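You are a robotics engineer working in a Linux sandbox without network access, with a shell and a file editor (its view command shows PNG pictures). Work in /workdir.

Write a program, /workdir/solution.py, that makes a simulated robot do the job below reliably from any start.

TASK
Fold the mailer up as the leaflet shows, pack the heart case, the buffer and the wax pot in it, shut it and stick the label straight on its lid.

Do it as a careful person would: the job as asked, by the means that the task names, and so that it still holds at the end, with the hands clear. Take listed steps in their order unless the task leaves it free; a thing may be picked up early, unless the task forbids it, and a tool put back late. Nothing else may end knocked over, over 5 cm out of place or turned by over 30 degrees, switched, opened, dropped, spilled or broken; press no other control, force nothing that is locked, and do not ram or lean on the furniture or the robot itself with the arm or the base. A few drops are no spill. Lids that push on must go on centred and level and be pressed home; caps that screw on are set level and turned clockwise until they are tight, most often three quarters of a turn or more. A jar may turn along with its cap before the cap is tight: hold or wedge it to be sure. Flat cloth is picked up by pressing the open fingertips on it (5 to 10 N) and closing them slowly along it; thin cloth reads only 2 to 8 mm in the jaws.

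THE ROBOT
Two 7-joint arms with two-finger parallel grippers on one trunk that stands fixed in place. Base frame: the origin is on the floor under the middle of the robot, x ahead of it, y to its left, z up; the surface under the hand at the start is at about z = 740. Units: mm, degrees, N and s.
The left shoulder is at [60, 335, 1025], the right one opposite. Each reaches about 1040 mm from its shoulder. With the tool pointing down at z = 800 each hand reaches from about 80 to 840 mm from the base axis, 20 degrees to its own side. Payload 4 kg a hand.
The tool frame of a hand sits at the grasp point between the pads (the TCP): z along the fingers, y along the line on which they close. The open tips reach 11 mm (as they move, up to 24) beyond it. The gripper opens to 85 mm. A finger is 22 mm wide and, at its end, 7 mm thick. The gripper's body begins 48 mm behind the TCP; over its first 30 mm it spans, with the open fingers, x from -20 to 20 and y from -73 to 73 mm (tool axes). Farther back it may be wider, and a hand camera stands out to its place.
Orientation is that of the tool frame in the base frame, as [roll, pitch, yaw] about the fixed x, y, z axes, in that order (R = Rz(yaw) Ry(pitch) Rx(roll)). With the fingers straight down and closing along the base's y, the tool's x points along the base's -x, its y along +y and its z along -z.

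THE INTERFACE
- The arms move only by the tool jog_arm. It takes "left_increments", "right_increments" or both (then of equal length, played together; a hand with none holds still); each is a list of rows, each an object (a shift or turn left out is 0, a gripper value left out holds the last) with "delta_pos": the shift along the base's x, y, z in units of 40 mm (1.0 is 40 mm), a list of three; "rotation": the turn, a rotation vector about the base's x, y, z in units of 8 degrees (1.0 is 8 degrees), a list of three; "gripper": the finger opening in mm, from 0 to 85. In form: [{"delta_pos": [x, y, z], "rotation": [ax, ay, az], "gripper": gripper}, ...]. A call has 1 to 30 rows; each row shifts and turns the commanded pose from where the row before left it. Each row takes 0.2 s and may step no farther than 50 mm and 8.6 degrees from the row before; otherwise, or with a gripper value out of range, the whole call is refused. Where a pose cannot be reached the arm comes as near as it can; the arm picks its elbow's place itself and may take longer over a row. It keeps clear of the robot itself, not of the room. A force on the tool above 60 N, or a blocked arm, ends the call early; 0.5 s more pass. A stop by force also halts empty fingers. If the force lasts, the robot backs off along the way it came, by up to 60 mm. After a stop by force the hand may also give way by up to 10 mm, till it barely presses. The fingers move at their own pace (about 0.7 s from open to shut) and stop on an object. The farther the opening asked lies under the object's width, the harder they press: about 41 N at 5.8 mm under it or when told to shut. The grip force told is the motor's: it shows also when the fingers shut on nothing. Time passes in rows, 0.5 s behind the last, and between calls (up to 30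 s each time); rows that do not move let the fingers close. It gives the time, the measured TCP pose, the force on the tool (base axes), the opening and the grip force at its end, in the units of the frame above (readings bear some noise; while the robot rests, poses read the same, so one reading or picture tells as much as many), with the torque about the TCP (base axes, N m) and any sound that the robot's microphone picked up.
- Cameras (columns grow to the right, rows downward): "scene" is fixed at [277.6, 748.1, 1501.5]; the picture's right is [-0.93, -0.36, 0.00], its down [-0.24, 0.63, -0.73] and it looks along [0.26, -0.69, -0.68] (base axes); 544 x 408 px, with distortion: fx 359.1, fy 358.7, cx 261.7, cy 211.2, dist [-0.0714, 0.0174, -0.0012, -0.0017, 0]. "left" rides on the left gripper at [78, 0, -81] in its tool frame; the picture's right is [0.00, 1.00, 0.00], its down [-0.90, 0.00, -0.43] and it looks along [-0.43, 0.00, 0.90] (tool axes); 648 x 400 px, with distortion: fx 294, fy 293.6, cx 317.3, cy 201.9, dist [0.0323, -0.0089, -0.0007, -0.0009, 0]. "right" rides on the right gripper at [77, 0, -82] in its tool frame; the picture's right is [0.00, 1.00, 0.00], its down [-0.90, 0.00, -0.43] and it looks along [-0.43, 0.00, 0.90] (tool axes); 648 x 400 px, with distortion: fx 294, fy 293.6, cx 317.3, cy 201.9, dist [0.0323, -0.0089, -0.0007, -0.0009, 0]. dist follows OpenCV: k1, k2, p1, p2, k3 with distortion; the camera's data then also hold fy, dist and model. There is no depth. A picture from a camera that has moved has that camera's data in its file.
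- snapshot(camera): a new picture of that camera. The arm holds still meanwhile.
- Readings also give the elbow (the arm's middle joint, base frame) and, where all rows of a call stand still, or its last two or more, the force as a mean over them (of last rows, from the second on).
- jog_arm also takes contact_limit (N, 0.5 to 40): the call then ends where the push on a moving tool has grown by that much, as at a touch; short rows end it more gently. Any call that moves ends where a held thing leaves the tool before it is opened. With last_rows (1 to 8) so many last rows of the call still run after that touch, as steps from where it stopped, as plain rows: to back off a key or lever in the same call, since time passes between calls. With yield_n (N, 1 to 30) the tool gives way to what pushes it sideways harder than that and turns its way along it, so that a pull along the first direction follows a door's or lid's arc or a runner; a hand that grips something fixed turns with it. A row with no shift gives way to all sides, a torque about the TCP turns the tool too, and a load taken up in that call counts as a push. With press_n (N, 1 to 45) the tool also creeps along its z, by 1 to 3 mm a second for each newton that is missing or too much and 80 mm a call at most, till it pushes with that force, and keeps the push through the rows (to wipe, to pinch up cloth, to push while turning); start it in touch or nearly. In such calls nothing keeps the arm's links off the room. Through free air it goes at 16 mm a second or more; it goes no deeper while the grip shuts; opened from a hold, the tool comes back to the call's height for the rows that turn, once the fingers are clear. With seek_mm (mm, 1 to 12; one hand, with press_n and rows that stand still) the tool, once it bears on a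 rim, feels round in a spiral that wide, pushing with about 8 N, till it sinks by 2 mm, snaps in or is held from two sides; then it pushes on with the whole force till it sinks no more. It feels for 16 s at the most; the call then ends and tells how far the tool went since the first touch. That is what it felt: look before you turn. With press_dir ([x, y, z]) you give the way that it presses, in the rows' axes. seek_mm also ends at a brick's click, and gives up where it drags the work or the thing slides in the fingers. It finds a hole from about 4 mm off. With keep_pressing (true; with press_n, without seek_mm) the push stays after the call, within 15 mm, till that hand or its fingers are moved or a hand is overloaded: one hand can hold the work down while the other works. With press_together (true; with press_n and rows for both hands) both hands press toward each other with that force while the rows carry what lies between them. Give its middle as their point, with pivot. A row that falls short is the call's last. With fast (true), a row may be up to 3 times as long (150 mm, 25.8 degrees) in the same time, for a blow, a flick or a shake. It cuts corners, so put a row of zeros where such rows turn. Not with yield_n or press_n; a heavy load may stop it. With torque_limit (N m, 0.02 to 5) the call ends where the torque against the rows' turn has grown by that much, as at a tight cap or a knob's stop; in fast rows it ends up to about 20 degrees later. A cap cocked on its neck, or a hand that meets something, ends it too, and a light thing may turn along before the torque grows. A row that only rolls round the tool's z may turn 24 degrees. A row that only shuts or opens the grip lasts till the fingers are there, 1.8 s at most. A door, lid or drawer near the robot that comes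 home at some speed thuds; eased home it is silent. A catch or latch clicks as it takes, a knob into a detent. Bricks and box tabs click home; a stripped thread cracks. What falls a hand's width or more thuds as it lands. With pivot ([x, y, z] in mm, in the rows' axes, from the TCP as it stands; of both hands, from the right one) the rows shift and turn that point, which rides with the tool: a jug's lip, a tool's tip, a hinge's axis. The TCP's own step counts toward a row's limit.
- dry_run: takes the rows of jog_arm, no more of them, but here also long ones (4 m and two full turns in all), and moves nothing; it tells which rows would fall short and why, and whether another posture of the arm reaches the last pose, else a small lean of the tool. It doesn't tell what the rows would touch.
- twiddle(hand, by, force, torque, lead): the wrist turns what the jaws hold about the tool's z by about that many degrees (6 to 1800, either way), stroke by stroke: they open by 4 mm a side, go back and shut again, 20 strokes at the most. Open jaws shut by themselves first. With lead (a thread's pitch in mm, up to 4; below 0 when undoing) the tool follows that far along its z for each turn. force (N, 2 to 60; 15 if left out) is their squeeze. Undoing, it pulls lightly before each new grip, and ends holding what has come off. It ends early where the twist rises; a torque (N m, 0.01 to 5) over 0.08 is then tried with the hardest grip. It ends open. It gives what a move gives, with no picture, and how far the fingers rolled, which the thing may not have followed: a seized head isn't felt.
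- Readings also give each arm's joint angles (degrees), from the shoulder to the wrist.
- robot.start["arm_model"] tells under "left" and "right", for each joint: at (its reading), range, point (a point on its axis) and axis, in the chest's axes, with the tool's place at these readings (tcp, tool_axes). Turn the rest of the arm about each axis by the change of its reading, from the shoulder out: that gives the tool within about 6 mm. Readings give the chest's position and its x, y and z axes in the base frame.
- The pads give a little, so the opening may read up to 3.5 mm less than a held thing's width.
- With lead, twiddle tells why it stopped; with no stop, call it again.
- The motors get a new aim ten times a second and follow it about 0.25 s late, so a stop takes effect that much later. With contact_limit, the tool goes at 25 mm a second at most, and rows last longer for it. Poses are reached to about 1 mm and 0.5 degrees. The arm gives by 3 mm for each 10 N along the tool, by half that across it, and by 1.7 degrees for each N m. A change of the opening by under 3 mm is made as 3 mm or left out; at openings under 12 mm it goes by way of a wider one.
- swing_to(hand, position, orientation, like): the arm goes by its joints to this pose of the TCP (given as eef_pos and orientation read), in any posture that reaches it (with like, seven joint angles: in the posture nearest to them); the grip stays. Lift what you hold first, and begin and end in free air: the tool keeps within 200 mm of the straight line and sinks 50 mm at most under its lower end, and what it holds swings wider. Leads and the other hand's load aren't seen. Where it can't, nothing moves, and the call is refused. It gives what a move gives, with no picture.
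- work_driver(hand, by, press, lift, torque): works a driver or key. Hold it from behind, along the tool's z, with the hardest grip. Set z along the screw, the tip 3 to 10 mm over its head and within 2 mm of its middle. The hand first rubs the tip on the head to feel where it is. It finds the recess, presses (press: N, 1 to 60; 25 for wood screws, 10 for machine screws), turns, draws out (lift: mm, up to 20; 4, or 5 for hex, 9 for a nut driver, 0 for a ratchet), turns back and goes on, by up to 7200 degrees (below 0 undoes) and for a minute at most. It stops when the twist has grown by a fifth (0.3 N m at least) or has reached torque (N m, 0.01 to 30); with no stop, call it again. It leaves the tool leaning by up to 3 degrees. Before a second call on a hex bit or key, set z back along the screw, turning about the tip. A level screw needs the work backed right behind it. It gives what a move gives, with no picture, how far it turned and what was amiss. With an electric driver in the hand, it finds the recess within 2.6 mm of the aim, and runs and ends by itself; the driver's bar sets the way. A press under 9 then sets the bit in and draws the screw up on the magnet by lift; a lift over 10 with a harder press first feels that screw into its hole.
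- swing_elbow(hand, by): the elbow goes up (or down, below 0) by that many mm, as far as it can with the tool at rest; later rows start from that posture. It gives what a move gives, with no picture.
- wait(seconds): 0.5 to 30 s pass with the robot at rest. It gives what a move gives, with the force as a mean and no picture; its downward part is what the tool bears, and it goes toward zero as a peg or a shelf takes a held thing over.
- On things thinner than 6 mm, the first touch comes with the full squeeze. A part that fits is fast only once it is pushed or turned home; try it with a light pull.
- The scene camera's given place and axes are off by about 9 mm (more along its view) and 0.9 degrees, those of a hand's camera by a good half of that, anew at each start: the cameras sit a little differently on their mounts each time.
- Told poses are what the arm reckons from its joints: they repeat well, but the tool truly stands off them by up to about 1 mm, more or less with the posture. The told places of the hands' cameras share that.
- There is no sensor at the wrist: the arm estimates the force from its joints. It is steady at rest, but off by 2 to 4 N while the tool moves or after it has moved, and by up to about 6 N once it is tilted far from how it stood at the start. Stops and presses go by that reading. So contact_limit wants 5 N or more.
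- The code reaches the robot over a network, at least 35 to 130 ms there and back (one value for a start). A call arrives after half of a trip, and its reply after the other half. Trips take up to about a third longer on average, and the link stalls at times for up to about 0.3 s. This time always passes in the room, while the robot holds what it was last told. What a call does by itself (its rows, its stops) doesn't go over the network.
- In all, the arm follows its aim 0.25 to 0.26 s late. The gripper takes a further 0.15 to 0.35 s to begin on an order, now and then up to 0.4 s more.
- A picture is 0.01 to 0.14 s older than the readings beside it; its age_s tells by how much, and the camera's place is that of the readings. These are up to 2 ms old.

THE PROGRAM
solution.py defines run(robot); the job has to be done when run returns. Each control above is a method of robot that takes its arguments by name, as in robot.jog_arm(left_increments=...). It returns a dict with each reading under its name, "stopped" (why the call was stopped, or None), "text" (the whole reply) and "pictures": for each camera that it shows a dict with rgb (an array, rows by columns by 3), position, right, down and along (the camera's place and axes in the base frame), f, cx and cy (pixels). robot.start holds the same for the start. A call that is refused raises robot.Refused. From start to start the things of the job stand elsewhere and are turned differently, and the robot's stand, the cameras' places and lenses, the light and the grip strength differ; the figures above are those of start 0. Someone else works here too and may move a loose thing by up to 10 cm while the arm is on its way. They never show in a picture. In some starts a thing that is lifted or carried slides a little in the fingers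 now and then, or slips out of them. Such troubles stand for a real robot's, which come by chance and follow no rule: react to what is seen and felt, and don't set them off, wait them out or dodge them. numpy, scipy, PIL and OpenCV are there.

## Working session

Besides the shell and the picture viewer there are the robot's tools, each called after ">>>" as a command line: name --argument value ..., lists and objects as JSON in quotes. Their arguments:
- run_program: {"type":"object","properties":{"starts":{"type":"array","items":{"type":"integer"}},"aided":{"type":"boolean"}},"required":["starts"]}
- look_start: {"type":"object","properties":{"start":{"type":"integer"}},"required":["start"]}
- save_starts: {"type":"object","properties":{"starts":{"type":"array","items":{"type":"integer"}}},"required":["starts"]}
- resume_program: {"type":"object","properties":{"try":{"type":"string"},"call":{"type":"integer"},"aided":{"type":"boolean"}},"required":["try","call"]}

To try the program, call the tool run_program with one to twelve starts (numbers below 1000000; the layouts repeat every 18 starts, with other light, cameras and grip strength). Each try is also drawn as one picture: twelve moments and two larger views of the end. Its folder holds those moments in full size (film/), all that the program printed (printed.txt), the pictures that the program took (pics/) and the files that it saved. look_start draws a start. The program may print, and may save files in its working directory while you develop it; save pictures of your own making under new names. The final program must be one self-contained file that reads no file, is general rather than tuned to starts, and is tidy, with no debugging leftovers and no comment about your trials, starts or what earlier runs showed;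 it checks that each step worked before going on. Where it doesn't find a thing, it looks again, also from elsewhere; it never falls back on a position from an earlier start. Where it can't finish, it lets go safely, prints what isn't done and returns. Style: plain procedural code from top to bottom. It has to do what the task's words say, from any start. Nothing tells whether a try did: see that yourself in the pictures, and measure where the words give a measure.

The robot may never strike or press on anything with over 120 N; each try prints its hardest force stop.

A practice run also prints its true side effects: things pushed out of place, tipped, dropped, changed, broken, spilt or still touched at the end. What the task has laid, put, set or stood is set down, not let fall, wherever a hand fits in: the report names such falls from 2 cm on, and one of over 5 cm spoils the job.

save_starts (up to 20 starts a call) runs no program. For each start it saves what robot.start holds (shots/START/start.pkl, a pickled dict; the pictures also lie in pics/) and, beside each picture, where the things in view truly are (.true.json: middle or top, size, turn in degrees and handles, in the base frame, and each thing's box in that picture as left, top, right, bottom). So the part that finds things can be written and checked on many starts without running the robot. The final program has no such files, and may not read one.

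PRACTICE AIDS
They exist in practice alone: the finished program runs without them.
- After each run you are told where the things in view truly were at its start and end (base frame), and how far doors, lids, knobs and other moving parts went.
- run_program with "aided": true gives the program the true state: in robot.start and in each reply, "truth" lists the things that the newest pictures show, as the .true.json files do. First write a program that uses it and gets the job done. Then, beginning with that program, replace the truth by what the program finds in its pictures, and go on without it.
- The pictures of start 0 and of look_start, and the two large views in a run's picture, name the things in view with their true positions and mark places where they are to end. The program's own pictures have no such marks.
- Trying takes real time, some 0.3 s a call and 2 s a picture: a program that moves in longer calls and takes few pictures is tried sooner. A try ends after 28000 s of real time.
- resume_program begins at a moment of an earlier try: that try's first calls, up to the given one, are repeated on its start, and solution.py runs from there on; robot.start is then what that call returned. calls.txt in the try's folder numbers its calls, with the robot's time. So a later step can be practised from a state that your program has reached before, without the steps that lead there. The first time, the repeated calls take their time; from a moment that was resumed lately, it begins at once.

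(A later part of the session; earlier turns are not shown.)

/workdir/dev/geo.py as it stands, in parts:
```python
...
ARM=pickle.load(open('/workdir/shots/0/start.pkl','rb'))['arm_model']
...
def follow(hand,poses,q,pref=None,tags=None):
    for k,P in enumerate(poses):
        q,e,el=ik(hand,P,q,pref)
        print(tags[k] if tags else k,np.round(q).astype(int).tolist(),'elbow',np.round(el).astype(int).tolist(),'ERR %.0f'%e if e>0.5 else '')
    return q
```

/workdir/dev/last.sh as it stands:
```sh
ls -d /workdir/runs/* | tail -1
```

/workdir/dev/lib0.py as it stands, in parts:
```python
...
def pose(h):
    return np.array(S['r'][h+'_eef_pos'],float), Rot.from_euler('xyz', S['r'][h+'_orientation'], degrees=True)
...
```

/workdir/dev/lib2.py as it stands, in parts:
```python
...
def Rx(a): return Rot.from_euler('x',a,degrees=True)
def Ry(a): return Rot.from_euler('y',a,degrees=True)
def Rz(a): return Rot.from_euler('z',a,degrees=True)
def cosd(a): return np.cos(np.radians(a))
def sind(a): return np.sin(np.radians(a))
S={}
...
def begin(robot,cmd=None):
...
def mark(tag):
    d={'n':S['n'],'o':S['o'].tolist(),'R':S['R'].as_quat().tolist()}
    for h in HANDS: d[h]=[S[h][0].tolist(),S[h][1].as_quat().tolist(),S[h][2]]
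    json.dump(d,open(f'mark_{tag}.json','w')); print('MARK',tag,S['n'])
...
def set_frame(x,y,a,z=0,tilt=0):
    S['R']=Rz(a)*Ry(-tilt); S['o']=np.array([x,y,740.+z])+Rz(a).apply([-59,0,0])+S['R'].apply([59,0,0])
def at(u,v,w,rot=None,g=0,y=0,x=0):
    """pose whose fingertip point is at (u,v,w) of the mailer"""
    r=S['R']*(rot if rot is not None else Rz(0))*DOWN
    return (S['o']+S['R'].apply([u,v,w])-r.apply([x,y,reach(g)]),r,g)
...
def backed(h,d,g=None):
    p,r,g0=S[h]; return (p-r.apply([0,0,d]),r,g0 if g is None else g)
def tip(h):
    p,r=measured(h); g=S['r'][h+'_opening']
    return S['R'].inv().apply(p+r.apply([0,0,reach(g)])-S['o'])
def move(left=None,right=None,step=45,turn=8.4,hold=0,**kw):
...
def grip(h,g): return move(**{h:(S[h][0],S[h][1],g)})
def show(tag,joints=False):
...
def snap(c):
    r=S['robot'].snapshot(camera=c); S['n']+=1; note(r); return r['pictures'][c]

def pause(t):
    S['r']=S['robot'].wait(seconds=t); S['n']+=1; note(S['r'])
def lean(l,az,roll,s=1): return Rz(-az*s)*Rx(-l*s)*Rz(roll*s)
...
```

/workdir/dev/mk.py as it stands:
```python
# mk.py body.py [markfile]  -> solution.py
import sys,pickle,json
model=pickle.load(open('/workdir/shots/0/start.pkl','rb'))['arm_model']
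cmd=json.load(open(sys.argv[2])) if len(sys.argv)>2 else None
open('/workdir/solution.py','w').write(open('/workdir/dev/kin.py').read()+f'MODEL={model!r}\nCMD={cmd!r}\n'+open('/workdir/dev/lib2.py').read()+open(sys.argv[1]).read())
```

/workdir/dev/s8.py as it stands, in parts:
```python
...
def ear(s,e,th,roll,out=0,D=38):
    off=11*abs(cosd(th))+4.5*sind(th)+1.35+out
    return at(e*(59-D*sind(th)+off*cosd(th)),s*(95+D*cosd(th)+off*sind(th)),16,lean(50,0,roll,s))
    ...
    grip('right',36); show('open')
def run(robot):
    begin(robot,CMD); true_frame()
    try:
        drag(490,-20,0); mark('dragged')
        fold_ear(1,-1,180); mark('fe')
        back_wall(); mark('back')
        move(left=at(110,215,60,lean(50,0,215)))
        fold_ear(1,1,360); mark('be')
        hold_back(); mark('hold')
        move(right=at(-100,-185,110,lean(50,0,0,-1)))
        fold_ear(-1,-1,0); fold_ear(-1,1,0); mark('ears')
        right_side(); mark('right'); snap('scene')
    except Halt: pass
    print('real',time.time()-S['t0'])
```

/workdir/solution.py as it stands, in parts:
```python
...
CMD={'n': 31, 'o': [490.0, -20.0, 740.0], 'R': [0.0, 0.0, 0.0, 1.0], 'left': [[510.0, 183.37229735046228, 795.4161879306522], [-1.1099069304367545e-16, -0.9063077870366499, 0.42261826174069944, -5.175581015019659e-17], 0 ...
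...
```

```bash
cd /workdir; cat runs/027_start0/printed.txt | head -50; ls runs/027_start0/film runs/027_start0/pics
```

```text
#32 t91 over: L[33.3,96.5,126.0] g44.0 F[1,0,-2] R[-59.0,-60.3,41.8] g2.9 F[0,0,0] gap 47/175
      [45, 28, 8, 113, 42, 22, -76][201, 195, 1398] [-4, 40, -34, 115, 6, 22, 63][329, -353, 1348]
      [489, -18, 742] 0.0 0 bw=69 fw=90 lbe=82 lfe=84 llw=-19 lid=-2 rbe=-1 rfe=-1
#34 t94 pinched: L[46.6,95.3,45.1] g2.9 F[0,4,-1] R[-59.5,-61.2,42.0] g3.3 F[-2,-4,1] gap 87/144
      [489, -20, 742] 0.0 0 bw=69 fw=90 lbe=90 lfe=84 llw=-19 lid=-2 rbe=-1 rfe=-1
#35 t96 upright: L[30.6,95.2,37.2] g2.9 F[1,4,-2] R[-59.6,-61.0,41.9] g3.3 F[-1,-1,2] gap 62/120
      [67, 43, 36, 120, 41, -3, -86][181, 66, 1329] [-3, 40, -33, 115, 6, 22, 63][328, -352, 1348]
      [489, -20, 742] 0.0 0 bw=92 fw=90 lbe=90 lfe=84 llw=-19 lid=-2 rbe=-1 rfe=-1
#36 t97 pressed: L[31.1,94.7,36.8] g2.9 F[-5,7,16] R[-59.2,-61.0,42.0] g3.3 F[-1,-1,2] gap 62/120
      [490, -20, 742] -1.0 0 bw=92 fw=90 lbe=91 lfe=84 llw=-19 lid=-2 rbe=-1 rfe=-1
#38 t99 R off: L[31.8,94.1,37.1] g2.9 F[-4,7,14] R[-59.1,-83.1,105.1] g44.0 F[-1,1,0] gap 86/109
      [490, -20, 742] -1.0 0 bw=92 fw=76 lbe=91 lfe=84 llw=-19 lid=-2 rfe=-1 rlw=1
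MARK hold 38
#41 t109 ear160: L[32.9,93.3,37.1] g2.9 F[-1,5,16] R[-34.0,-63.8,16.9] g0.0 F[0,2,1] gap 113/235
      [495, -24, 741] 2.0 0 bw=92 fw=70 lbe=88 lfe=84 llw=-19 lid=-3 rbe=-1 rfe=167
#42 t110 ear free: L[32.9,93.3,37.1] g2.9 F[-1,5,15] R[-21.3,-185.9,40.8] g0.0 F[1,0,0] gap 220/317
      [495, -24, 741] 2.0 0 bw=92 lbe=88 lfe=84 llw=-19 lid=-3 rbe=-1 rfe=91
#44 t117 ear160: L[36.8,111.9,37.2] g4.8 F[4,23,17] ROT3 R[37.6,-79.4,17.0] g0.0 F[-2,-29,1] gap 150/282
      [494, -1, 747] -1.0 3 bw=92 lbe=98 lfe=84 llw=-19 low=3 rbe=89 rfe=91 rlw=15 row=-8
#45 t119 ear free: L[34.1,91.1,36.6] g2.9 F[2,3,13] R[19.8,-185.8,40.7] g0.0 F[0,1,2] gap 221/331
      [483, -17, 741] -7.0 0 bw=92 lbe=97 lfe=84 llw=-19 lid=-4 rbe=89
MARK ears 45
#46 t120 rolled: L[33.9,97.1,37.4] g3.3 F[5,2,7] R[-12.6,-279.9,16.4] g0.0 F[-1,1,2] gap 338/410
      [63, 44, 41, 127, 42, -22, -87][199, 70, 1325] [-68, 97, -84, 97, 47, 64, 165][207, -722, 978]
      [482, -15, 759] -7.0 10 bw=92 fw=70 lbe=97 lfe=84 llw=-19 low=10 lid=-4
#48 t123 under: L[33.1,92.6,36.9] g2.9 F[1,3,14] R[-12.9,-218.2,39.2] g0.0 F[0,0,1] gap 252/353
      [481, -15, 742] -7.0 0 bw=92 fw=70 lbe=97 lfe=84 llw=-19 lid=-4 riw=8 row=17
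#49 t125 A90: L[33.3,92.2,36.8] g2.9 F[1,3,14] R[-12.6,-92.9,123.6] g0.0 F[-2,-1,2] gap 118/194
      [69, 45, 38, 120, 42, -5, -89][174, 55, 1322] [-43, 70, -84, 109, 48, 44, 129][341, -604, 1178]
      [476, -11, 742] -10.0 0 bw=92 lbe=101 lfe=84 llw=-19 rbe=89 rfe=91 riw=9 rlw=-4 row=85
#50 t128 B45: L[33.4,91.9,37.2] g2.9 F[3,3,17] R[-65.2,-75.4,77.0] g66.4 F[1,1,4] gap 68/84
      [68, 44, 37, 120, 43, -4, -89][179, 60, 1325] [-3, 35, -46, 122, 55, 26, 52][298, -351, 1371]
      [471, -7, 741] -14.0 0 bw=92 lbe=104 lfe=84 llw=-19 rbe=90 rfe=91 riw=36 rlw=-3 row=88
MARK B45 50
#52 t130 front in: L[33.7,92.1,37.1] g2.9 F[3,4,17] R[-41.2,-75.6,75.6] g66.4 F[-2,0,2] gap 63/90
      [474, -9, 741] -12.0 0 bw=91 lbe=102 lfe=84 llw=-19 rbe=90 rfe=91 riw=36 rlw=-2 row=88
#53 t131 B68: L[33.9,92.0,37.1] g2.9 F[3,4,16] R[-37.5,-75.3,60.8] g58.7 F[3,2,15] gap 56/89
      [474, -9, 741] -12.0 0 bw=91 lbe=102 lfe=84 llw=-19 rbe=90 rfe=91 riw=87 rlw=-2 row=89
#54 t133 B85: L[33.9,91.1,37.0] g2.9 F[2,2,13] R[-38.0,-76.5,61.8] g38.5 F[10,7,39] ROT4 gap 58/83
      [473, -9, 741] -13.0 0 bw=91 lbe=102 lfe=84 llw=-19 rbe=90 rfe=89 riw=103 rlw=-2 row=89
#55 t134 FELL SHORT right: L[33.8,90.9,37.1] g2.9 F[3,2,15] R[-37.8,-76.8,61.8] g37.2 F[14,10,40] ROT5 gap 56/82
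      [68, 44, 37, 120, 43, -4, -88][178, 58, 1324] [0, 44, -48, 107, 47, 46, 63][347, -339, 1333]
      [473, -9, 741] -13.0 0 bw=91 lbe=102 lfe=84 llw=-19 rbe=90 rfe=89 riw=108 rlw=-2 row=89
time_s: 133.8
left_eef_pos: [510.7, 71.1, 797.3]
left_orientation: [179.4, -32.9, 0.3]
left_wrist_force: [2.7, 1.9, 14.7]
left_wrist_torque: [-0.19, -0.02, -0.05]
left_opening: 2.9
left_finger_force: 35.7
runs/027_start0/film:
00_64s.png
01_70s.png
02_79s.png
03_86s.png
04_91s.png
05_97s.png
06_102s.png
07_109s.png
08_117s.png
09_125s.png
10_129s.png
11_134s.png

runs/027_start0/pics:
076_scene.json
076_scene.png
```

View /workdir/runs/027_start0/film.png

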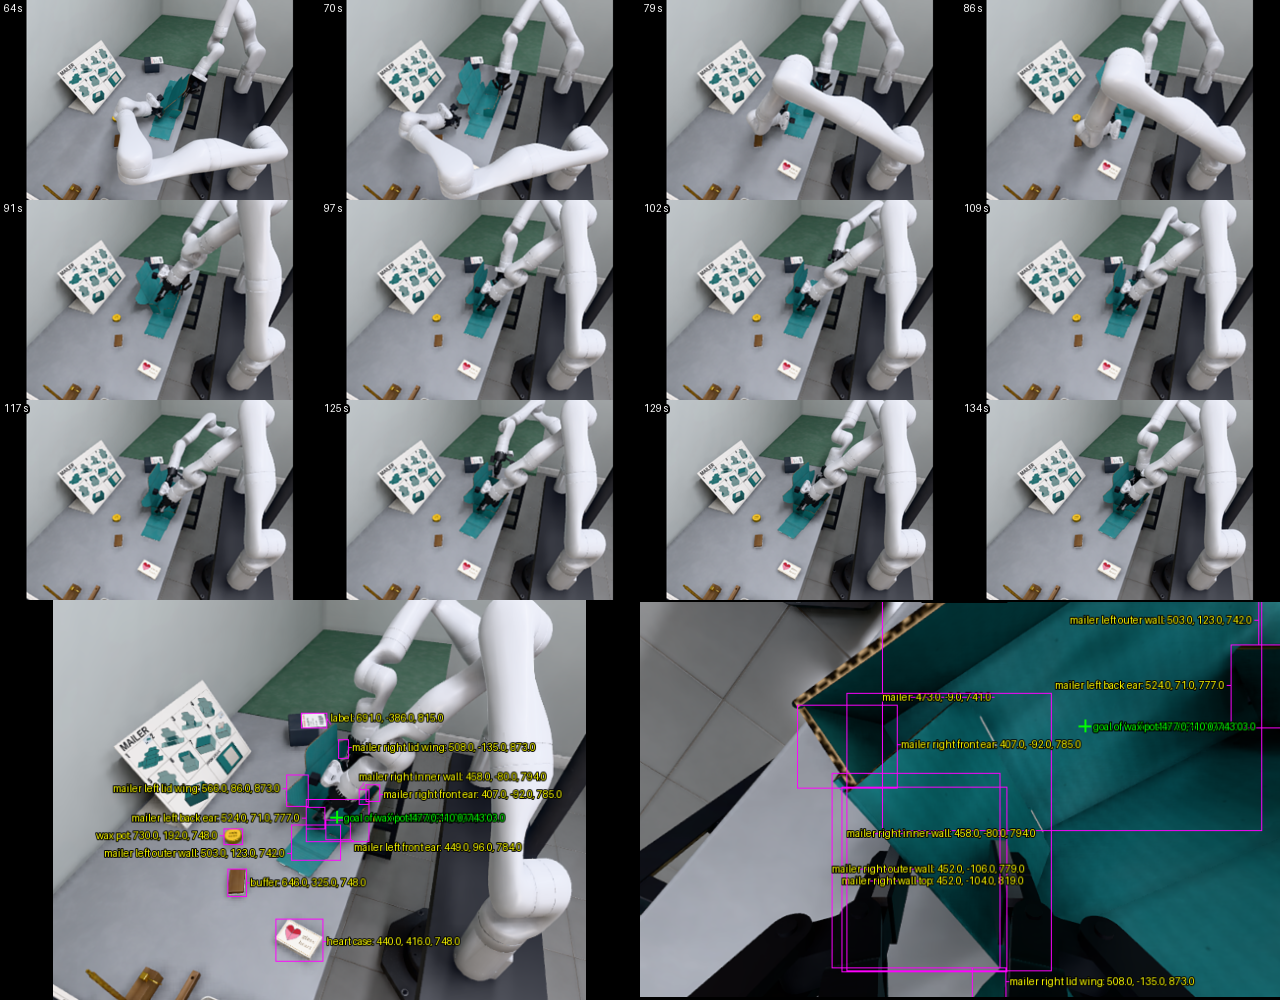

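```bash
cd /workdir; for r in runs/0{03,04,05,06,07,08,09,10,11,12,14,15,16,17,18,19,20,21}_start0; do echo "== $r: $(grep -c . $r/printed.txt) lines; waits: $(grep -c wait $r/calls.txt); $(grep -o 'pause([0-9.]*)\|seconds=[0-9.]*' $r/solution.py | tr '\n' ' ')"; done; for r in runs/0{18,19,20,21,22}_start0; do echo == $r; grep -v '^left\|^right\|^chest\|^time' $r/printed.txt | cut -c1-170 | grep -A2 -i 'held\|free\|168\|15[0-9]:\|14[0-9]:' | head -24; done
```

```text
== runs/003_start0: 8 lines; waits: 0; 
== runs/004_start0: 49 lines; waits: 4; seconds=1 seconds=1 seconds=1 seconds=1 
== runs/005_start0: 45 lines; waits: 1; seconds=5 
== runs/006_start0: 16 lines; waits: 0; 
== runs/007_start0: 20 lines; waits: 0; 
== runs/008_start0: 14 lines; waits: 0; seconds=5 
== runs/009_start0: 44 lines; waits: 1; seconds=5 
== runs/010_start0: 24 lines; waits: 0; 
== runs/011_start0: 40 lines; waits: 3; seconds= seconds=10 
== runs/012_start0: 45 lines; waits: 3; seconds= seconds=10 
== runs/014_start0: 47 lines; waits: 2; seconds= pause(6) pause(6) 
== runs/015_start0: 52 lines; waits: 2; seconds= pause(6) pause(6) 
== runs/016_start0: 45 lines; waits: 0; seconds= pause(6) 
== runs/017_start0: 49 lines; waits: 1; seconds= pause(6) 
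== runs/018_start0: 35 lines; waits: 1; seconds= pause(6) 
== runs/019_start0: 30 lines; waits: 1; seconds= pause(6) 
== runs/020_start0: 36 lines; waits: 1; seconds= pause(6) 
== runs/021_start0: 16 lines; waits: 3; seconds= pause(6) pause(6) pause(3) 
== runs/018_start0
#16 t39 153: L[233.6,56.1,6.1] g0.0 F[5,5,7] R[176.2,-26.9,112.2] g2.9 F[4,0,22] gap 94/168
      [-6, 76, -32, 51, -18, 54, 8][464, 381, 1130] [22, 76, -18, 5, 13, 107, 65][439, -180, 1130]
      [608, -20, 785] 0.0 151 bw=139 fw=-51 lbe=-2 lfe=-1 low=-2 lid=11 rfe=-2 row=-2
#17 t46 held: L[233.2,56.0,6.2] g0.0 F[5,5,7] R[177.0,-26.7,111.7] g2.9 F[5,0,21] gap 93/167
      [608, -20, 785] 0.0 152 bw=140 fw=-53 lbe=-3 lfe=-1 low=-2 lid=12 rfe=-1 row=-2
#18 t48 90: L[232.2,55.9,5.8] g0.0 F[3,6,8] R[62.7,-25.6,160.3] g3.3 F[0,1,2] gap 172/213
== runs/019_start0
#19 t46 152: L[27.9,79.3,55.4] g0.0 F[23,8,17] R[-80.0,-26.4,37.4] g3.5 F[-7,-4,7] ROT2 gap 131/252
      [-27, 78, -66, 83, 18, 55, 109][421, 526, 1116] [69, 35, 23, 125, 42, 7, -1][152, -103, 1367]
      [467, -17, 781] 4.0 42 bw=1 fw=108 lbe=25 lfe=-2 rfe=-3
#20 t52 held: L[26.7,80.0,53.1] g0.0 F[21,9,15] R[-80.8,-27.2,37.4] g4.0 F[-8,-5,8] ROT2 gap 132/252
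      [-28, 79, -66, 83, 18, 54, 110][420, 530, 1112] [69, 35, 23, 125, 42, 8, -1][152, -104, 1367]
      [467, -16, 780] 5.0 40 bw=2 fw=106 lbe=26 lfe=-2 rfe=-3
#21 t53 free: L[81.6,73.0,58.4] g0.0 F[0,4,-4] R[-73.7,-26.4,38.0] g3.3 F[-1,-2,5] gap 164/292
      [481, -20, 777] 0.0 34 fw=99 lbe=18 lfe=-2 rfe=-3 row=2
#22 t56 away: L[93.5,182.4,56.7] g0.0 F[1,1,-4] R[-58.9,-26.4,41.5] g2.9 F[1,0,6] gap 196/283
== runs/020_start0
#21 t52 152: L[20.9,73.2,48.2] g0.0 F[11,-1,4] R[-16.8,-49.9,7.1] g42.0 F[-5,-3,30] gap 81/214
      [-29, 80, -67, 86, 20, 50, 109][417, 539, 1100] [47, 42, 2, 124, 109, 21, 27][254, -128, 1339]
      [494, -30, 741] 2.0 0 bw=136 fw=71 lbe=-1 lfe=-2 lid=-21 rbe=-2 rfe=-2
#22 t58 held: L[20.1,73.3,47.8] g0.0 F[9,0,4] R[-16.8,-49.9,7.1] g41.1 F[-5,-3,28] gap 81/214
      [-29, 80, -67, 86, 20, 51, 109][418, 538, 1102] [47, 42, 2, 124, 110, 21, 27][254, -128, 1339]
      [493, -30, 741] 2.0 0 bw=136 fw=71 lbe=-2 lfe=-2 lid=-22 rbe=-3 rfe=-2
#23 t61 free: L[94.1,193.6,54.8] g0.0 F[2,2,-4] R[-16.7,-50.0,7.1] g41.1 F[-4,-3,29] gap 222/350
      [493, -30, 741] 2.0 0 bw=74 fw=71 lbe=5 rbe=-1 rfe=-2
STOP stopped in row 1 (right hand): the held thing left the tool; the commanded pose is now the measured one
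#24 t62 stopped: L[93.9,193.6,54.9] g0.0 F[2,1,-4] R[-17.4,-49.6,13.7] g39.2 F[-1,0,-1] gap 220/336
      [493, -30, 741] 2.0 0 bw=74 fw=71 lbe=5 rbe=-1 rfe=-2
== runs/021_start0
#26 t61 168: L[14.0,73.1,40.4] g0.0 F[10,1,16] R[-17.7,-49.7,9.2] g40.7 F[-2,-2,27] gap 83/239
      [493, -30, 741] 2.0 0 bw=145 fw=56 lbe=-21 lfe=-2 lid=-23 rfe=-2
#27 t68 held: L[12.9,72.9,39.5] g0.0 F[10,1,14] R[-17.8,-49.6,9.2] g40.7 F[-2,-2,27] gap 82/239
      [493, -30, 741] 3.0 0 bw=147 fw=56 lbe=-24 lfe=-2 lid=-25 rfe=-2
#28 t70 free: L[94.2,194.0,54.7] g0.0 F[0,1,-3] R[-17.8,-49.4,9.3] g40.7 F[-2,-2,27] gap 228/340
      [493, -29, 741] 3.0 0 bw=83 fw=56 lbe=-6 rbe=-12 rfe=-2
#29 t74 free: L[93.9,194.0,55.1] g0.0 F[0,1,-2] R[-17.7,-49.4,9.3] g40.7 F[-2,-2,27] gap 228/340
      [493, -29, 741] 3.0 0 bw=83 fw=56 lbe=-6 rbe=-12 rfe=-2
== runs/022_start0
#15 t42 ear158: L[-32.5,64.8,13.8] g0.0 F[4,2,-5] R[-59.7,-60.8,41.5] g2.9 F[-1,1,0] gap 116/278
      [488, -19, 742] 0.0 0 fw=90 lfe=156 rfe=-2
#16 t44 ear free: L[-20.2,185.3,40.1] g0.0 F[1,2,-4] R[-59.5,-60.7,41.6] g2.9 F[-1,1,1] gap 222/388
      [489, -19, 742] 0.0 0 fw=90 lfe=85 rfe=-2
MARK fe 16
--
#23 t58 168: L[13.4,75.0,35.7] g0.0 F[11,4,10] R[-82.6,-62.1,38.3] g3.5 F[-7,-2,8] ROT2 gap 152/327
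      [-30, 84, -70, 87, 26, 50, 106][416, 549, 1078] [23, 33, -10, 140, 0, -21, 66][271, -245, 1379]
      [476, -15, 741] 4.0 0 bw=136 fw=67 lfe=84 lwt=1 lid=-13 rfe=-1 rlw=1
#24 t64 held: L[12.9,75.0,35.3] g0.0 F[10,4,9] R[-82.6,-62.2,38.1] g3.5 F[-9,-3,8] ROT2 gap 152/329
      [-30, 84, -70, 87, 26, 50, 106][416, 549, 1077] [23, 33, -11, 140, 0, -22, 66][273, -246, 1378]
      [476, -15, 741] 4.0 0 bw=137 fw=67 lbe=-3 lfe=84 lwt=1 lid=-15 rfe=-1 rlw=1
#25 t67 free: L[93.0,193.3,54.8] g0.0 F[4,1,-4] R[-59.4,-60.5,42.8] g2.9 F[0,0,1] gap 270/411
      [489, -17, 745] 0.0 2 bw=74 fw=90 lbe=4 liw=1 lwt=1 rbe=-1 rfe=-1 row=2
MARK back 25
--
#27 t76 ear158: L[32.4,63.8,13.6] g0.0 F[-1,2,-3] R[-58.7,-60.5,42.8] g3.3 F[2,-1,3] gap 137/286
      [490, -17, 745] -1.0 2 bw=53 fw=90 lbe=143 lfe=84 low=-1 rfe=-1 row=2
#28 t78 ear free: L[20.7,184.9,40.2] g0.0 F[1,2,-4] R[-59.8,-60.5,42.7] g2.9 F[-2,0,3] gap 228/392
      [488, -17, 745] 0.0 2 fw=90 lbe=77 lfe=84 low=-1 rbe=-1 rfe=-1 row=2
MARK ears 28
```

```bash
cd /workdir; python - <<'E'
s=open('dev/s8.py').read()
i=s.index("def run(robot)")
s=s[:i]+'''def cyc(top,t):
    s,e,roll=1,-1,180
    move(left=[ear(s,e,th,roll) for th in(50,70,90,110,130,145,top)],step=20)
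    a=S['T']['mailer left front ear']['now']
    if t: pause(t)
    b=S['T']['mailer left front ear']['now']
    move(left=[ear(s,e,th,roll,3) for th in(130,100,70,50)],step=20)
    c=S['T']['mailer left front ear']['now']; pause(2)
    print('cycle',top,t,a,b,c,S['T']['mailer left front ear']['now'],'mailer left front ear' in S['seen'])
def run(robot):
    begin(robot,CMD)
    try:
        move(left=[at(-100,185,30,lean(50,0,180)),ear(1,-1,0,180,26)])
        move(left=[ear(1,-1,th,180) for th in(10,30,50)],step=14)
        for t in(0,0,0,3,10,25,0): cyc(160,t)
        cyc(175,0); cyc(175,10)
    except Halt: pass
    print('real',time.time()-S['t0'])
'''
open('dev/s10.py','w').write(s)
E
python dev/mk.py dev/s10.py runs/026_start0/mark_dragged.json; grep -v '^left\|^right\|^chest\|^time' runs/014_start0/printed.txt | cut -c1-150 | head -30
```

```text
#2 t4 down: L[42.8,42.4,5.9] g0.0 F[1,2,28] R[-152.7,11.7,0.2] g50.4 F[0,-1,0] gap 86/191
      [-19, 85, -70, 74, 33, 51, 167][453, 476, 1066] [31, 48, -28, 99, 32, 41, 83][331, -174, 1306]
      [517, -25, 741] -16.0 0 
#4 t8 yaw: L[43.4,42.4,5.9] g0.0 F[2,2,27] R[-145.6,8.8,5.1] g50.4 F[-12,-4,3] gap 98/220
      [517, -25, 741] -16.0 0 fw=8
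#5 t12 lift: L[44.9,43.2,5.9] g0.0 F[5,1,27] R[-20.2,13.1,36.1] g49.3 F[-6,1,8] gap 27/178
      [520, -26, 741] -15.0 0 fw=144 lfe=-21 rfe=-21
#6 t19 held: L[44.9,43.1,5.9] g0.0 F[5,1,26] R[-19.3,12.6,35.3] g49.3 F[-5,2,7] gap 26/178
      [520, -26, 741] -15.0 0 fw=146 lfe=-24 rfe=-24
#7 t20 free: L[44.9,43.1,5.9] g0.0 F[5,1,27] R[-91.1,10.8,65.9] g49.3 F[-2,1,3] gap 59/194
      [520, -26, 741] -15.0 0 fw=85 lfe=-10 rfe=-10
MARK front 7
#10 t26 grip: L[59.1,229.0,170.2] g0.0 F[0,2,-5] R[-59.7,-25.8,38.0] g2.9 F[-1,0,3] gap 216/255
      [-29, 74, -77, 54, 25, 83, 175][408, 534, 1144] [2, 61, -64, 94, 60, 66, 172][424, -323, 1235]
      [520, -23, 742] -15.0 0 fw=90 lfe=-10 rfe=-10
#11 t28 lifted: L[146.5,199.6,170.1] g0.0 F[1,1,-4] R[-72.2,-25.9,73.2] g2.9 F[0,0,1] gap 275/362
      [-29, 74, -77, 54, 25, 83, 175][408, 534, 1144] [8, 48, -63, 115, 76, 59, 157][365, -296, 1313]
      [487, -18, 772] 0.0 6 fw=66 lfe=-10 rfe=-10
#12 t31 beside: L[131.2,220.2,127.3] g0.0 F[1,1,-2] ROT25 R[-72.0,-25.6,73.2] g2.9 F[0,0,2] gap 286/339
      [-13, 87, -57, 13, 5, 118, 138][468, 430, 1054] [8, 48, -63, 115, 76, 59, 158][365, -297, 1313]
      [487, -17, 772] 0.0 6 fw=66 lfe=-10 rfe=-10
#13 t33 under: L[114.2,91.6,113.9] g0.0 F[2,2,-3] ROT25 R[-72.0,-25.6,73.2] g2.9 F[0,0,2] gap 188/314
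      [-9, 84, -58, 32, 3, 98, 131][471, 405, 1078] [8, 48, -63, 115, 76, 59, 158][365, -297, 1313]
      [487, -17, 772] 0.0 6 fw=66 lfe=-10 rfe=-10
#14 t34 lowered: L[114.5,92.0,114.1] g0.0 F[1,2,-3] ROT25 R[-71.7,-25.8,38.0] g2.9 F[-2,1,0] gap 182/303
      [488, -17, 743] 0.0 1 fw=71 lfe=-10 rfe=-10
#16 t39 over: L[114.5,92.0,114.0] g0.0 F[1,2,-2] ROT25 R[-23.3,-50.7,25.3] g40.0 F[1,-1,1] gap 166/280
      [488, -17, 742] 0.0 0 fw=71 rfe=-10
#17 t41 pressed: L[114.3,91.8,114.8] g0.0 F[2,1,-4] ROT25 R[-22.6,-51.0,6.1] g41.6 F[-6,-3,33] gap 168/275
      [-13, 83, -61, 38, 4, 93, 145][465, 430, 1083] [14, 48, -40, 116, 86, 42, 64][365, -260, 1307]
```

>>> resume_program --try "026_start0" --call 12 --aided true

```text
start 0: the program ran to its end; ended at 145 s after 33 calls; force stops 0; side effects: pk box front is still touched; picture: runs/028_start0/film.png
truly, at the start (base frame, mm): mailer middle [517.0, -25.0, 741.0], turned -106.0 degrees; heart case middle [440.0, 416.0, 748.0], turned 170.0 degrees; mailer inside top [520.0, -26.0, 743.0], turned -106.0 degrees; buffer middle [646.0, 325.0, 748.0], turned 115.0 degrees; wax pot middle [730.0, 192.0, 748.0], turned 25.0 degrees; label middle [691.0, -386.0, 815.0], turned -65.0 degrees; mailer right outer wall middle [478.0, -155.0, 741.0], turned to -0.0 degrees (shut 90.0, open 0.0); mailer right wall top middle [467.0, -194.0, 741.0], turned to 0.0 degrees (shut 90.0, open 0.0); mailer right back ear middle [573.0, -168.0, 741.0], turned to 0.0 degrees (shut 90.0, open 0.0); mailer right inner wall middle [455.0, -233.0, 741.0], turned to 0.0 degrees (shut 90.0, open 0.0); mailer right front ear middle [391.0, -114.0, 741.0], turned to -0.0 degrees (shut 90.0, open 0.0); mailer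 back wall middle [609.0, -52.0, 741.0], turned to -0.0 degrees (shut 90.0, open 0.0); mailer right lid wing middle [667.0, -189.0, 741.0], turned to 0.0 degrees (shut 90.0, open 0.0); mailer left front ear middle [460.0, 119.0, 741.0], turned to -0.0 degrees (shut 90.0, open 0.0); mailer front wall middle [424.0, 2.0, 741.0], turned to -0.0 degrees (shut 90.0, open 0.0); mailer lid middle [700.0, -79.0, 741.0], turned to -0.0 degrees (shut 90.0, open 0.0)
truly, at the end (base frame, mm): mailer middle [489.0, -17.0, 742.0], turned -90.0 degrees; mailer inside top [493.0, -17.0, 743.0], turned -90.0 degrees; buffer middle [646.0, 325.0, 748.0], turned 115.0 degrees; wax pot middle [730.0, 192.0, 748.0], turned 25.0 degrees; label middle [691.0, -386.0, 815.0], turned -65.0 degrees; mailer front wall middle [430.0, -17.0, 779.0], turned to 90.1 degrees (shut 90.0, open 0.0); mailer left outer wall middle [489.0, 119.0, 742.0], turned to 0.0 degrees (shut 90.0, open 0.0); mailer left front ear middle [456.0, 72.0, 778.0], turned to 103.3 degrees (shut 90.0, open 0.0); mailer right front ear middle [429.0, -139.0, 778.0], turned to -2.0 degrees (shut 90.0, open 0.0); mailer right outer wall middle [489.0, -153.0, 742.0], turned to 0.2 degrees (shut 90.0, open 0.0); mailer left back ear middle [584.0, 104.0, 742.0], turned to 0.0 degrees (shut 90.0, open 0.0); mailer right wall top middle [489.0, -194.0, 742.0], turned to -0.1 degrees (shut 90.0, open 0.0); mailer back wall middle [586.0, -17.0, 742.0], turned to -0.0 degrees (shut 90.0, open 0.0); mailer right back ear middle [585.0, -138.0, 742.0], turned to 0.3 degrees (shut 90.0, open 0.0); mailer right inner wall middle [490.0, -234.0, 742.0], turned to -0.1 degrees (shut 90.0, open 0.0); mailer left lid wing middle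 [680.0, 98.0, 742.0], turned to 0.0 degrees (shut 90.0, open 0.0)
truly, parts that move: mailer right outer wall turns from 90 (shut) to 0 (open) degrees: -0 at the start, -0 to 0.3 on the way, 0.2 at the end; mailer right wall top turns from 90 (shut) to 0 (open) degrees: 0 at the start, -0.2 to 0 on the way, -0.1 at the end; mailer right back ear turns from 90 (shut) to 0 (open) degrees: 0 at the start, 0 to 0.4 on the way, 0.3 at the end; mailer right inner wall turns from 90 (shut) to 0 (open) degrees: 0 at the start, -0.1 to 0 on the way, -0.1 at the end; mailer right front ear turns from 90 (shut) to 0 (open) degrees: -0 at the start, -2.1 to -0 on the way, -2 at the end; mailer back wall turns from 90 (shut) to 0 (open) degrees: -0 at the start, -0 to -0 on the way, -0 at the end; mailer right lid wing turns from 90 (shut) to 0 (open) degrees: 0 at the start, 0 to 0 on the way, 0 at the end; mailer left front ear turns from 90 (shut) to 0 (open) degrees: -0 at the start, -2.1 to 172 on the way, 103.3 at the end
cycle 160 0 157.7 157.7 80.1 80.1 True
cycle 160 0 158.7 158.7 83.6 83.5 True
cycle 160 0 158.9 158.9 86.0 86.0 True
cycle 160 3 159.2 159.7 93.2 93.2 True
cycle 160 10 159.7 159.8 95.6 95.6 True
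cycle 160 25 159.4 159.4 95.6 95.6 True
cycle 160 0 159.4 159.4 95.6 95.6 True
cycle 175 0 172.0 172.0 97.9 97.9 True
cycle 175 10 172.0 172.0 103.4 103.3 True
real 270.1142108440399
```

```bash
cd /workdir; cat > dev/g6.py <<'E'
exec(open('/workdir/dev/geo.py').read())
set_frame(490,-20,0)
for h,q0 in (('left',[-2.2, 12.2, -29.2, 87.7, 6.0, 81.6, 152.6]),('right',[-7.1, 30.8, -45.4, 74.9, 21.6, 82.7, 143.3])):
    print(h); follow(h,[at(-10,95 if h=='left' else -95,72,Rz(r)) for r in (0,-30,-60,-90,-120,-150,-180,-225,-270)],q0,tags=[0,-30,-60,-90,-120,-150,-180,-225,-270])
print('from back ear')
follow('left',[at(20,185,40,lean(50,0,360)),at(15,150,100,lean(30,0,330)),at(12,110,110,lean(15,0,300)),at(12,95,100,lean(0,0,270))],[-8,60,-7,89,-58,54,-130])
follow('left',[at(20,185,40,lean(50,0,360))]+[at(15,150,100,lean(30,0,r)) for r in(330,270,220,180,130)]+[at(12,95,100,lean(0,0,90))],[-8,60,-7,89,-58,54,-130])
print(ARM['left']['range'],ARM['right']['range'])
E
python dev/g6.py
```

```text
left
0 [15, 41, -25, 94, 21, 50, 131] elbow [325, 263, 1345] 
-30 [11, 43, -33, 93, 28, 52, 155] elbow [340, 282, 1336] 
-60 [3, 48, -49, 93, 41, 58, 175] elbow [371, 321, 1308] 
-90 [-2, 94, -116, 92, 92, 116, 175] elbow [473, 334, 943] ERR 54
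-120 [-7, 88, -105, 94, 85, 105, 175] elbow [476, 380, 982] ERR 68
-150 [-4, 101, -121, 91, 94, 116, 175] elbow [474, 404, 1036] ERR 94
-180 [3, 110, -136, 77, 105, 117, 175] elbow [472, 362, 945] ERR 168
-225 [13, 104, -133, 56, 107, 117, 175] elbow [474, 278, 970] ERR 268
-270 [-1, 95, -117, 93, 94, 117, 0] elbow [480, 352, 997] 
right
0 [3, 42, -38, 97, 32, 51, 126] elbow [340, -320, 1339] 
-30 [8, 40, -30, 98, 25, 49, 101] elbow [327, -299, 1349] 
-60 [13, 38, -22, 98, 18, 47, 77] elbow [314, -278, 1357] 
-90 [18, 37, -14, 98, 11, 46, 53] elbow [302, -258, 1362] 
-120 [23, 36, -6, 98, 5, 46, 29] elbow [290, -237, 1365] 
-150 [29, 36, 3, 98, -2, 46, 5] elbow [279, -216, 1365] 
-180 [34, 36, 11, 99, -9, 46, -19] elbow [269, -195, 1364] 
-225 [42, 37, 23, 99, -19, 48, -55] elbow [254, -163, 1359] 
-270 [50, 39, 35, 99, -28, 50, -92] elbow [240, -129, 1348] 
from back ear
0 [-16, 53, -7, 104, -58, 54, -121] elbow [380, 429, 1280] 
1 [2, 35, -3, 104, -41, 46, -124] elbow [304, 328, 1368] 
2 [19, 33, 0, 98, -20, 46, -126] elbow [279, 260, 1377] 
3 [31, 37, 1, 89, -1, 54, -119] elbow [283, 204, 1359] 
0 [-16, 53, -7, 104, -58, 54, -121] elbow [380, 429, 1280] 
1 [2, 35, -3, 104, -41, 46, -124] elbow [304, 328, 1368] 
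2 [-8, 37, -18, 104, -30, 41, -73] elbow [308, 371, 1362] 
3 [-16, 40, -31, 104, -17, 38, -34] elbow [314, 411, 1351] 
4 [-22, 43, -41, 103, -5, 37, -5] elbow [320, 444, 1336] 
5 [-29, 48, -53, 103, 13, 37, 29] elbow [329, 486, 1308] 
6 [5, 45, -43, 87, 34, 61, 33] elbow [356, 309, 1324] 
[[-175.0, 175.0], [-126.0, 126.0], [-175.0, 175.0], [2.0, 145.0], [-175.0, 175.0], [-117.0, 117.0], [-175.0, 175.0]] [[-175.0, 175.0], [-126.0, 126.0], [-175.0, 175.0], [2.0, 145.0], [-175.0, 175.0], [-117.0, 117.0], [-175.0, 175.0]]
```

```bash
cd /workdir; cat > dev/s11.py <<'E'
def turned(pose,pivot,rot):
    p,r,g=pose; c=S['o']+S['R'].apply(pivot); q=S['R']*rot*S['R'].inv()
    return (c+q.apply(p-c),q*r,g)
def jaw(pose,g): return (pose[0],pose[1],g)
HOLD=Rx(20)*Rz(-90)
def holder(rho=0,t=0):
    return turned(turned(at(-59,-60,42,HOLD),[-59,0,1.35],Ry(t)),[0,-173,0],Rx(rho))
def ear(s,e,th,roll,out=0,D=38):
    off=11*abs(cosd(th))+4.5*sind(th)+1.35+out
    return at(e*(59-D*sind(th)+off*cosd(th)),s*(95+D*cosd(th)+off*sind(th)),22,lean(50,0,roll,s))
def fold_ear(s,e,roll):
    h='left' if s>0 else 'right'
    move(**{h:[at(e*100,s*185,45,lean(50,0,roll,s)),ear(s,e,0,roll,26)]})
    move(**{h:[ear(s,e,th,roll) for th in(10,30,50,70,90,110,130,145,160)]},step=14,hold=10); show('ear160')
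    move(**{h:[ear(s,e,th,roll,3) for th in(130,100,70)]+[at(e*20,s*185,55,lean(50,0,roll,s))]},step=30); show('ear free')
def precrease():
    move(left=[at(15,170,130,lean(30,0,330)),at(0,330,260,lean(10,0,290))])
    move(right=[holder(r) for r in(12,24,36,48)],hold=12); show('rolled',1)
    move(right=[holder(r) for r in(36,24,12,0)]); show('flat')
def ears_pose(ub,w,g):
    return at(ub-g/2-3.5,96,w,Rz(270),g=g)
def pin_ears():
    move(left=[ears_pose(58,130,85),ears_pose(58,92,85)]); show('over',1)
    move(left=ears_pose(58,70,85),contact_limit=5); show('touch')
    w=tip('left')[2]
    move(left=[ears_pose(58,w-2,85),ears_pose(45,min(w-3,74.5),80),ears_pose(33,71.5,70),ears_pose(22,70,58)],step=7); show('drawn')
    move(left=ears_pose(22,60,58),step=4); show('pressed',1)
    grip('right',44); move(right=backed('right',65)); show('R off')
def flap(s,A,B,l,g,D=42,u=-12,dv=0):
    gam=A+2*B; roll=180 if s>0 else 0; tilt=18*min(1,A/90)*(s>0)
    c=np.array([98,1.35])+75*np.array([cosd(A),sind(A)])+7*np.array([cosd(A+B),sind(A+B)])
    p=c+D*np.array([cosd(gam),sind(gam)])+5*np.array([sind(gam),-cosd(gam)])
    return at(u,s*(p[0]+dv),p[1],Ry(-tilt)*lean(l,0,roll,s),g=g,y=g/2+3.5)
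def roll_over(s):
    h='left' if s>0 else 'right'
    go=lambda P,**k: move(**{h:[flap(s,*a) for a in P]},**k)
    go([(20,0,53,0),(32,1,53,0),(45,2,52,0),(60,4,50,0),(75,6,45,0),(90,8,40,0)],step=20); show('A90',1)
    go([(90,14,36,12),(90,20,32,24),(90,26,29,36),(90,32,26,48),(90,38,23,58),(90,45,20,62)],step=20); show('B45',1); mark('B45'+h)
    go([(90,51,18,59),(90,56,15,55),(90,62,12,49),(90,68,10,42)],step=20); show('B68')
    go([(90,74,8,34),(90,80,5,26),(90,85,2,18)],step=20); show('B85')
    go([(90,90,0,9.7)]); show('B90')
    grip(h,0); show('pinch',1)
def run(robot):
    begin(robot,CMD)
    try:
        precrease(); mark('pre')
        pin_ears(); mark('hold')
        move(right=at(-100,-185,110,lean(50,0,0,-1)))
        fold_ear(-1,-1,0); fold_ear(-1,1,0); mark('ears')
        move(right=[at(-12,-285,50,lean(53,0,0,-1)),at(-12,-275,6,lean(55,0,0,-1))]); show('low',1)
        move(right=at(-12,-232,6,lean(55,0,0,-1)),step=20); show('under')
        roll_over(-1); mark('right'); snap('scene'); snap('left')
        grip('right',30); show('open')
    except Halt: pass
    print('real',time.time()-S['t0'])
E
python dev/mk.py dev/s11.py runs/023_start0/mark_ears.json
```

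```text
(no output)
```

>>> resume_program --try "023_start0" --call 31 --aided true

```text
start 0: the program ran to its end; ended at 113 s after 12 calls; force stops 0; side effects: pk box right front ear is still touched; pk box left front ear is still touched; picture: runs/029_start0/film.png
truly, at the start (base frame, mm): mailer middle [517.0, -25.0, 741.0], turned -106.0 degrees; heart case middle [440.0, 416.0, 748.0], turned 170.0 degrees; mailer inside top [520.0, -26.0, 743.0], turned -106.0 degrees; buffer middle [646.0, 325.0, 748.0], turned 115.0 degrees; wax pot middle [730.0, 192.0, 748.0], turned 25.0 degrees; label middle [691.0, -386.0, 815.0], turned -65.0 degrees; mailer right outer wall middle [478.0, -155.0, 741.0], turned to -0.0 degrees (shut 90.0, open 0.0); mailer right wall top middle [467.0, -194.0, 741.0], turned to 0.0 degrees (shut 90.0, open 0.0); mailer right back ear middle [573.0, -168.0, 741.0], turned to 0.0 degrees (shut 90.0, open 0.0); mailer right inner wall middle [455.0, -233.0, 741.0], turned to 0.0 degrees (shut 90.0, open 0.0); mailer right front ear middle [391.0, -114.0, 741.0], turned to -0.0 degrees (shut 90.0, open 0.0); mailer back wall middle [609.0, -52.0, 741.0], turned to -0.0 degrees (shut 90.0, open 0.0); mailer right lid wing middle [667.0, -189.0, 741.0], turned to 0.0 degrees (shut 90.0, open 0.0); mailer left front ear middle [460.0, 119.0, 741.0], turned to -0.0 degrees (shut 90.0, open 0.0); mailer front wall middle [424.0, 2.0, 741.0], turned to -0.0 degrees (shut 90.0, open 0.0); mailer lid middle [700.0, -79.0, 741.0], turned to -0.0 degrees (shut 90.0, open 0.0)
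truly, at the end (base frame, mm): mailer middle [519.0, -10.0, 741.0], turned -79.0 degrees; heart case middle [440.0, 416.0, 748.0], turned 170.0 degrees; buffer middle [646.0, 325.0, 748.0], turned 115.0 degrees; wax pot middle [730.0, 192.0, 748.0], turned 25.0 degrees; label middle [691.0, -386.0, 815.0], turned -65.0 degrees; mailer right front ear middle [485.0, -140.0, 778.0], turned to 0.3 degrees (shut 90.0, open 0.0); mailer left front ear middle [469.0, 79.0, 777.0], turned to 85.0 degrees (shut 90.0, open 0.0); mailer left back ear middle [542.0, 95.0, 783.0], turned to 80.9 degrees (shut 90.0, open 0.0); mailer right outer wall middle [545.0, -144.0, 742.0], turned to 0.0 degrees (shut 90.0, open 0.0); mailer left outer wall middle [493.0, 123.0, 742.0], turned to 0.1 degrees (shut 90.0, open 0.0); mailer front wall middle [462.0, -21.0, 779.0], turned to 92.0 degrees (shut 90.0, open 0.0); mailer left wall top middle [485.0, 163.0, 742.0], turned to 0.8 degrees (shut 90.0, open 0.0); mailer right inner wall middle [560.0, -222.0, 752.0], turned to 1.1 degrees (shut 90.0, open 0.0); mailer left lid wing middle [601.0, 121.0, 865.0], turned to -19.2 degrees (shut 90.0, open 0.0); mailer back wall middle [586.0, 3.0, 778.0], turned to 74.5 degrees (shut 90.0, open 0.0); mailer right back ear middle [610.0, -116.0, 776.0], turned to -0.8 degrees (shut 90.0, open 0.0)
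truly, parts that move: mailer right outer wall turns from 90 (shut) to 0 (open) degrees: -0 at the start, -0 to 2.2 on the way, 0 at the end; mailer right wall top turns from 90 (shut) to 0 (open) degrees: 0 at the start, 0 to 0 on the way, 0 at the end; mailer right back ear turns from 90 (shut) to 0 (open) degrees: 0 at the start, -1.1 to 0 on the way, -0.8 at the end; mailer right inner wall turns from 90 (shut) to 0 (open) degrees: 0 at the start, 0 to 1.1 on the way, 1.1 at the end; mailer right front ear turns from 90 (shut) to 0 (open) degrees: -0 at the start, -1.1 to 0.3 on the way, 0.3 at the end; mailer back wall turns from 90 (shut) to 0 (open) degrees: -0 at the start, -0 to 87.6 on the way, 74.5 at the end; mailer right lid wing turns from 90 (shut) to 0 (open) degrees: 0 at the start, 0 to 1.1 on the way, 1.1 at the end; mailer left front ear turns from 90 (shut) to 0 (open) degrees: -0 at the start, -0 to 85.2 on the way, 85 at the end
#33 t93 rolled: L[-2.1,328.8,260.1] g0.0 F[1,1,-3] R[-59.1,-129.1,112.0] g2.9 F[-1,0,1] gap 470/556
      [-5, 18, 0, 90, -11, 73, -102][189, 347, 1425] [-60, 80, -67, 116, 4, 33, 102][260, -692, 1102]
      [489, -77, 870] 0.0 48 bw=68 fw=90 lbe=81 lfe=84 lid=-2 rfe=-1 rlw=1 row=2
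#34 t95 flat: L[-2.1,329.1,260.1] g0.0 F[0,1,-2] R[-58.9,-60.0,42.5] g2.9 F[-2,-2,5] gap 336/420
      [489, -18, 742] 0.0 0 bw=68 fw=90 lbe=81 lfe=84 lid=-3 rfe=-1 rlw=1
MARK pre 34
#35 t98 over: L[10.1,95.5,92.3] g85.1 F[0,0,-1] R[-59.0,-60.4,42.6] g2.9 F[0,1,4] gap 64/172
      [27, 39, -4, 90, 4, 51, -123][299, 213, 1351] [-3, 40, -33, 115, 4, 22, 64][327, -350, 1349]
      [489, -19, 742] 0.0 0 bw=68 fw=90 lbe=81 lfe=84 llw=-19 lid=-3 rfe=-1
STOP stopped in row 1 (left hand): the force on the tool changed by as much as was asked; the commanded pose now lies on the row's line, as far along as th
#36 t100 touch: L[11.5,95.2,77.7] g85.1 F[0,1,1] R[-59.1,-61.1,42.5] g2.9 F[0,0,2] gap 64/162
      [489, -19, 742] 0.0 0 bw=68 fw=90 lbe=81 lfe=84 llw=-19 lid=-3 rfe=-1
#37 t102 drawn: L[-11.5,96.6,72.0] g58.1 F[1,1,3] R[-59.1,-60.7,42.5] g2.9 F[0,1,1] gap 53/162
      [488, -19, 742] 0.0 0 bw=76 fw=90 lbe=79 lfe=84 llw=-19 rfe=-1
#38 t103 pressed: L[-13.1,95.8,69.4] g60.1 F[-5,4,17] R[-59.2,-60.7,42.4] g3.3 F[1,0,2] gap 51/160
      [28, 39, -4, 94, 3, 48, -123][297, 210, 1351] [-3, 40, -33, 114, 4, 24, 64][330, -352, 1347]
      [488, -19, 742] 0.0 0 bw=78 fw=92 lbe=79 lfe=85 llw=-19 rfe=-1
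#40 t106 R off: L[-12.6,95.6,63.8] g60.1 F[-4,0,7] R[-59.6,-83.2,105.6] g44.0 F[0,-1,0] gap 84/136
      [495, -20, 742] -1.0 0 bw=87 fw=92 lbe=78 lfe=85 llw=-19 lid=-3 rfe=-1 rlw=1
MARK hold 40
STOP stopped in row 11 (left hand): the held thing left the tool; the commanded pose is now the measured one
#43 t113 stopped: L[-10.6,96.7,62.0] g59.6 F[1,0,1] R[-21.2,-100.8,23.0] g0.0 F[0,1,0] gap 170/292
      [519, -10, 741] 11.0 0 bw=74 fw=92 lbe=81 lfe=85 llw=-19
real 88.63581442832947
```

```bash
cd /workdir; grep -v '^left\|^right\|^chest\|^time' $(sh dev/last.sh)/printed.txt | head -30
```

```text
#33 t93 rolled: L[-2.1,328.8,260.1] g0.0 F[1,1,-3] R[-59.1,-129.1,112.0] g2.9 F[-1,0,1] gap 470/556
      [-5, 18, 0, 90, -11, 73, -102][189, 347, 1425] [-60, 80, -67, 116, 4, 33, 102][260, -692, 1102]
      [489, -77, 870] 0.0 48 bw=68 fw=90 lbe=81 lfe=84 lid=-2 rfe=-1 rlw=1 row=2
#34 t95 flat: L[-2.1,329.1,260.1] g0.0 F[0,1,-2] R[-58.9,-60.0,42.5] g2.9 F[-2,-2,5] gap 336/420
      [489, -18, 742] 0.0 0 bw=68 fw=90 lbe=81 lfe=84 lid=-3 rfe=-1 rlw=1
MARK pre 34
#35 t98 over: L[10.1,95.5,92.3] g85.1 F[0,0,-1] R[-59.0,-60.4,42.6] g2.9 F[0,1,4] gap 64/172
      [27, 39, -4, 90, 4, 51, -123][299, 213, 1351] [-3, 40, -33, 115, 4, 22, 64][327, -350, 1349]
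      [489, -19, 742] 0.0 0 bw=68 fw=90 lbe=81 lfe=84 llw=-19 lid=-3 rfe=-1
STOP stopped in row 1 (left hand): the force on the tool changed by as much as was asked; the commanded pose now lies on the row's line, as far along as th
#36 t100 touch: L[11.5,95.2,77.7] g85.1 F[0,1,1] R[-59.1,-61.1,42.5] g2.9 F[0,0,2] gap 64/162
      [489, -19, 742] 0.0 0 bw=68 fw=90 lbe=81 lfe=84 llw=-19 lid=-3 rfe=-1
#37 t102 drawn: L[-11.5,96.6,72.0] g58.1 F[1,1,3] R[-59.1,-60.7,42.5] g2.9 F[0,1,1] gap 53/162
      [488, -19, 742] 0.0 0 bw=76 fw=90 lbe=79 lfe=84 llw=-19 rfe=-1
#38 t103 pressed: L[-13.1,95.8,69.4] g60.1 F[-5,4,17] R[-59.2,-60.7,42.4] g3.3 F[1,0,2] gap 51/160
      [28, 39, -4, 94, 3, 48, -123][297, 210, 1351] [-3, 40, -33, 114, 4, 24, 64][330, -352, 1347]
      [488, -19, 742] 0.0 0 bw=78 fw=92 lbe=79 lfe=85 llw=-19 rfe=-1
#40 t106 R off: L[-12.6,95.6,63.8] g60.1 F[-4,0,7] R[-59.6,-83.2,105.6] g44.0 F[0,-1,0] gap 84/136
      [495, -20, 742] -1.0 0 bw=87 fw=92 lbe=78 lfe=85 llw=-19 lid=-3 rfe=-1 rlw=1
MARK hold 40
STOP stopped in row 11 (left hand): the held thing left the tool; the commanded pose is now the measured one
#43 t113 stopped: L[-10.6,96.7,62.0] g59.6 F[1,0,1] R[-21.2,-100.8,23.0] g0.0 F[0,1,0] gap 170/292
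      [519, -10, 741] 11.0 0 bw=74 fw=92 lbe=81 lfe=85 llw=-19
real 88.63581442832947
```

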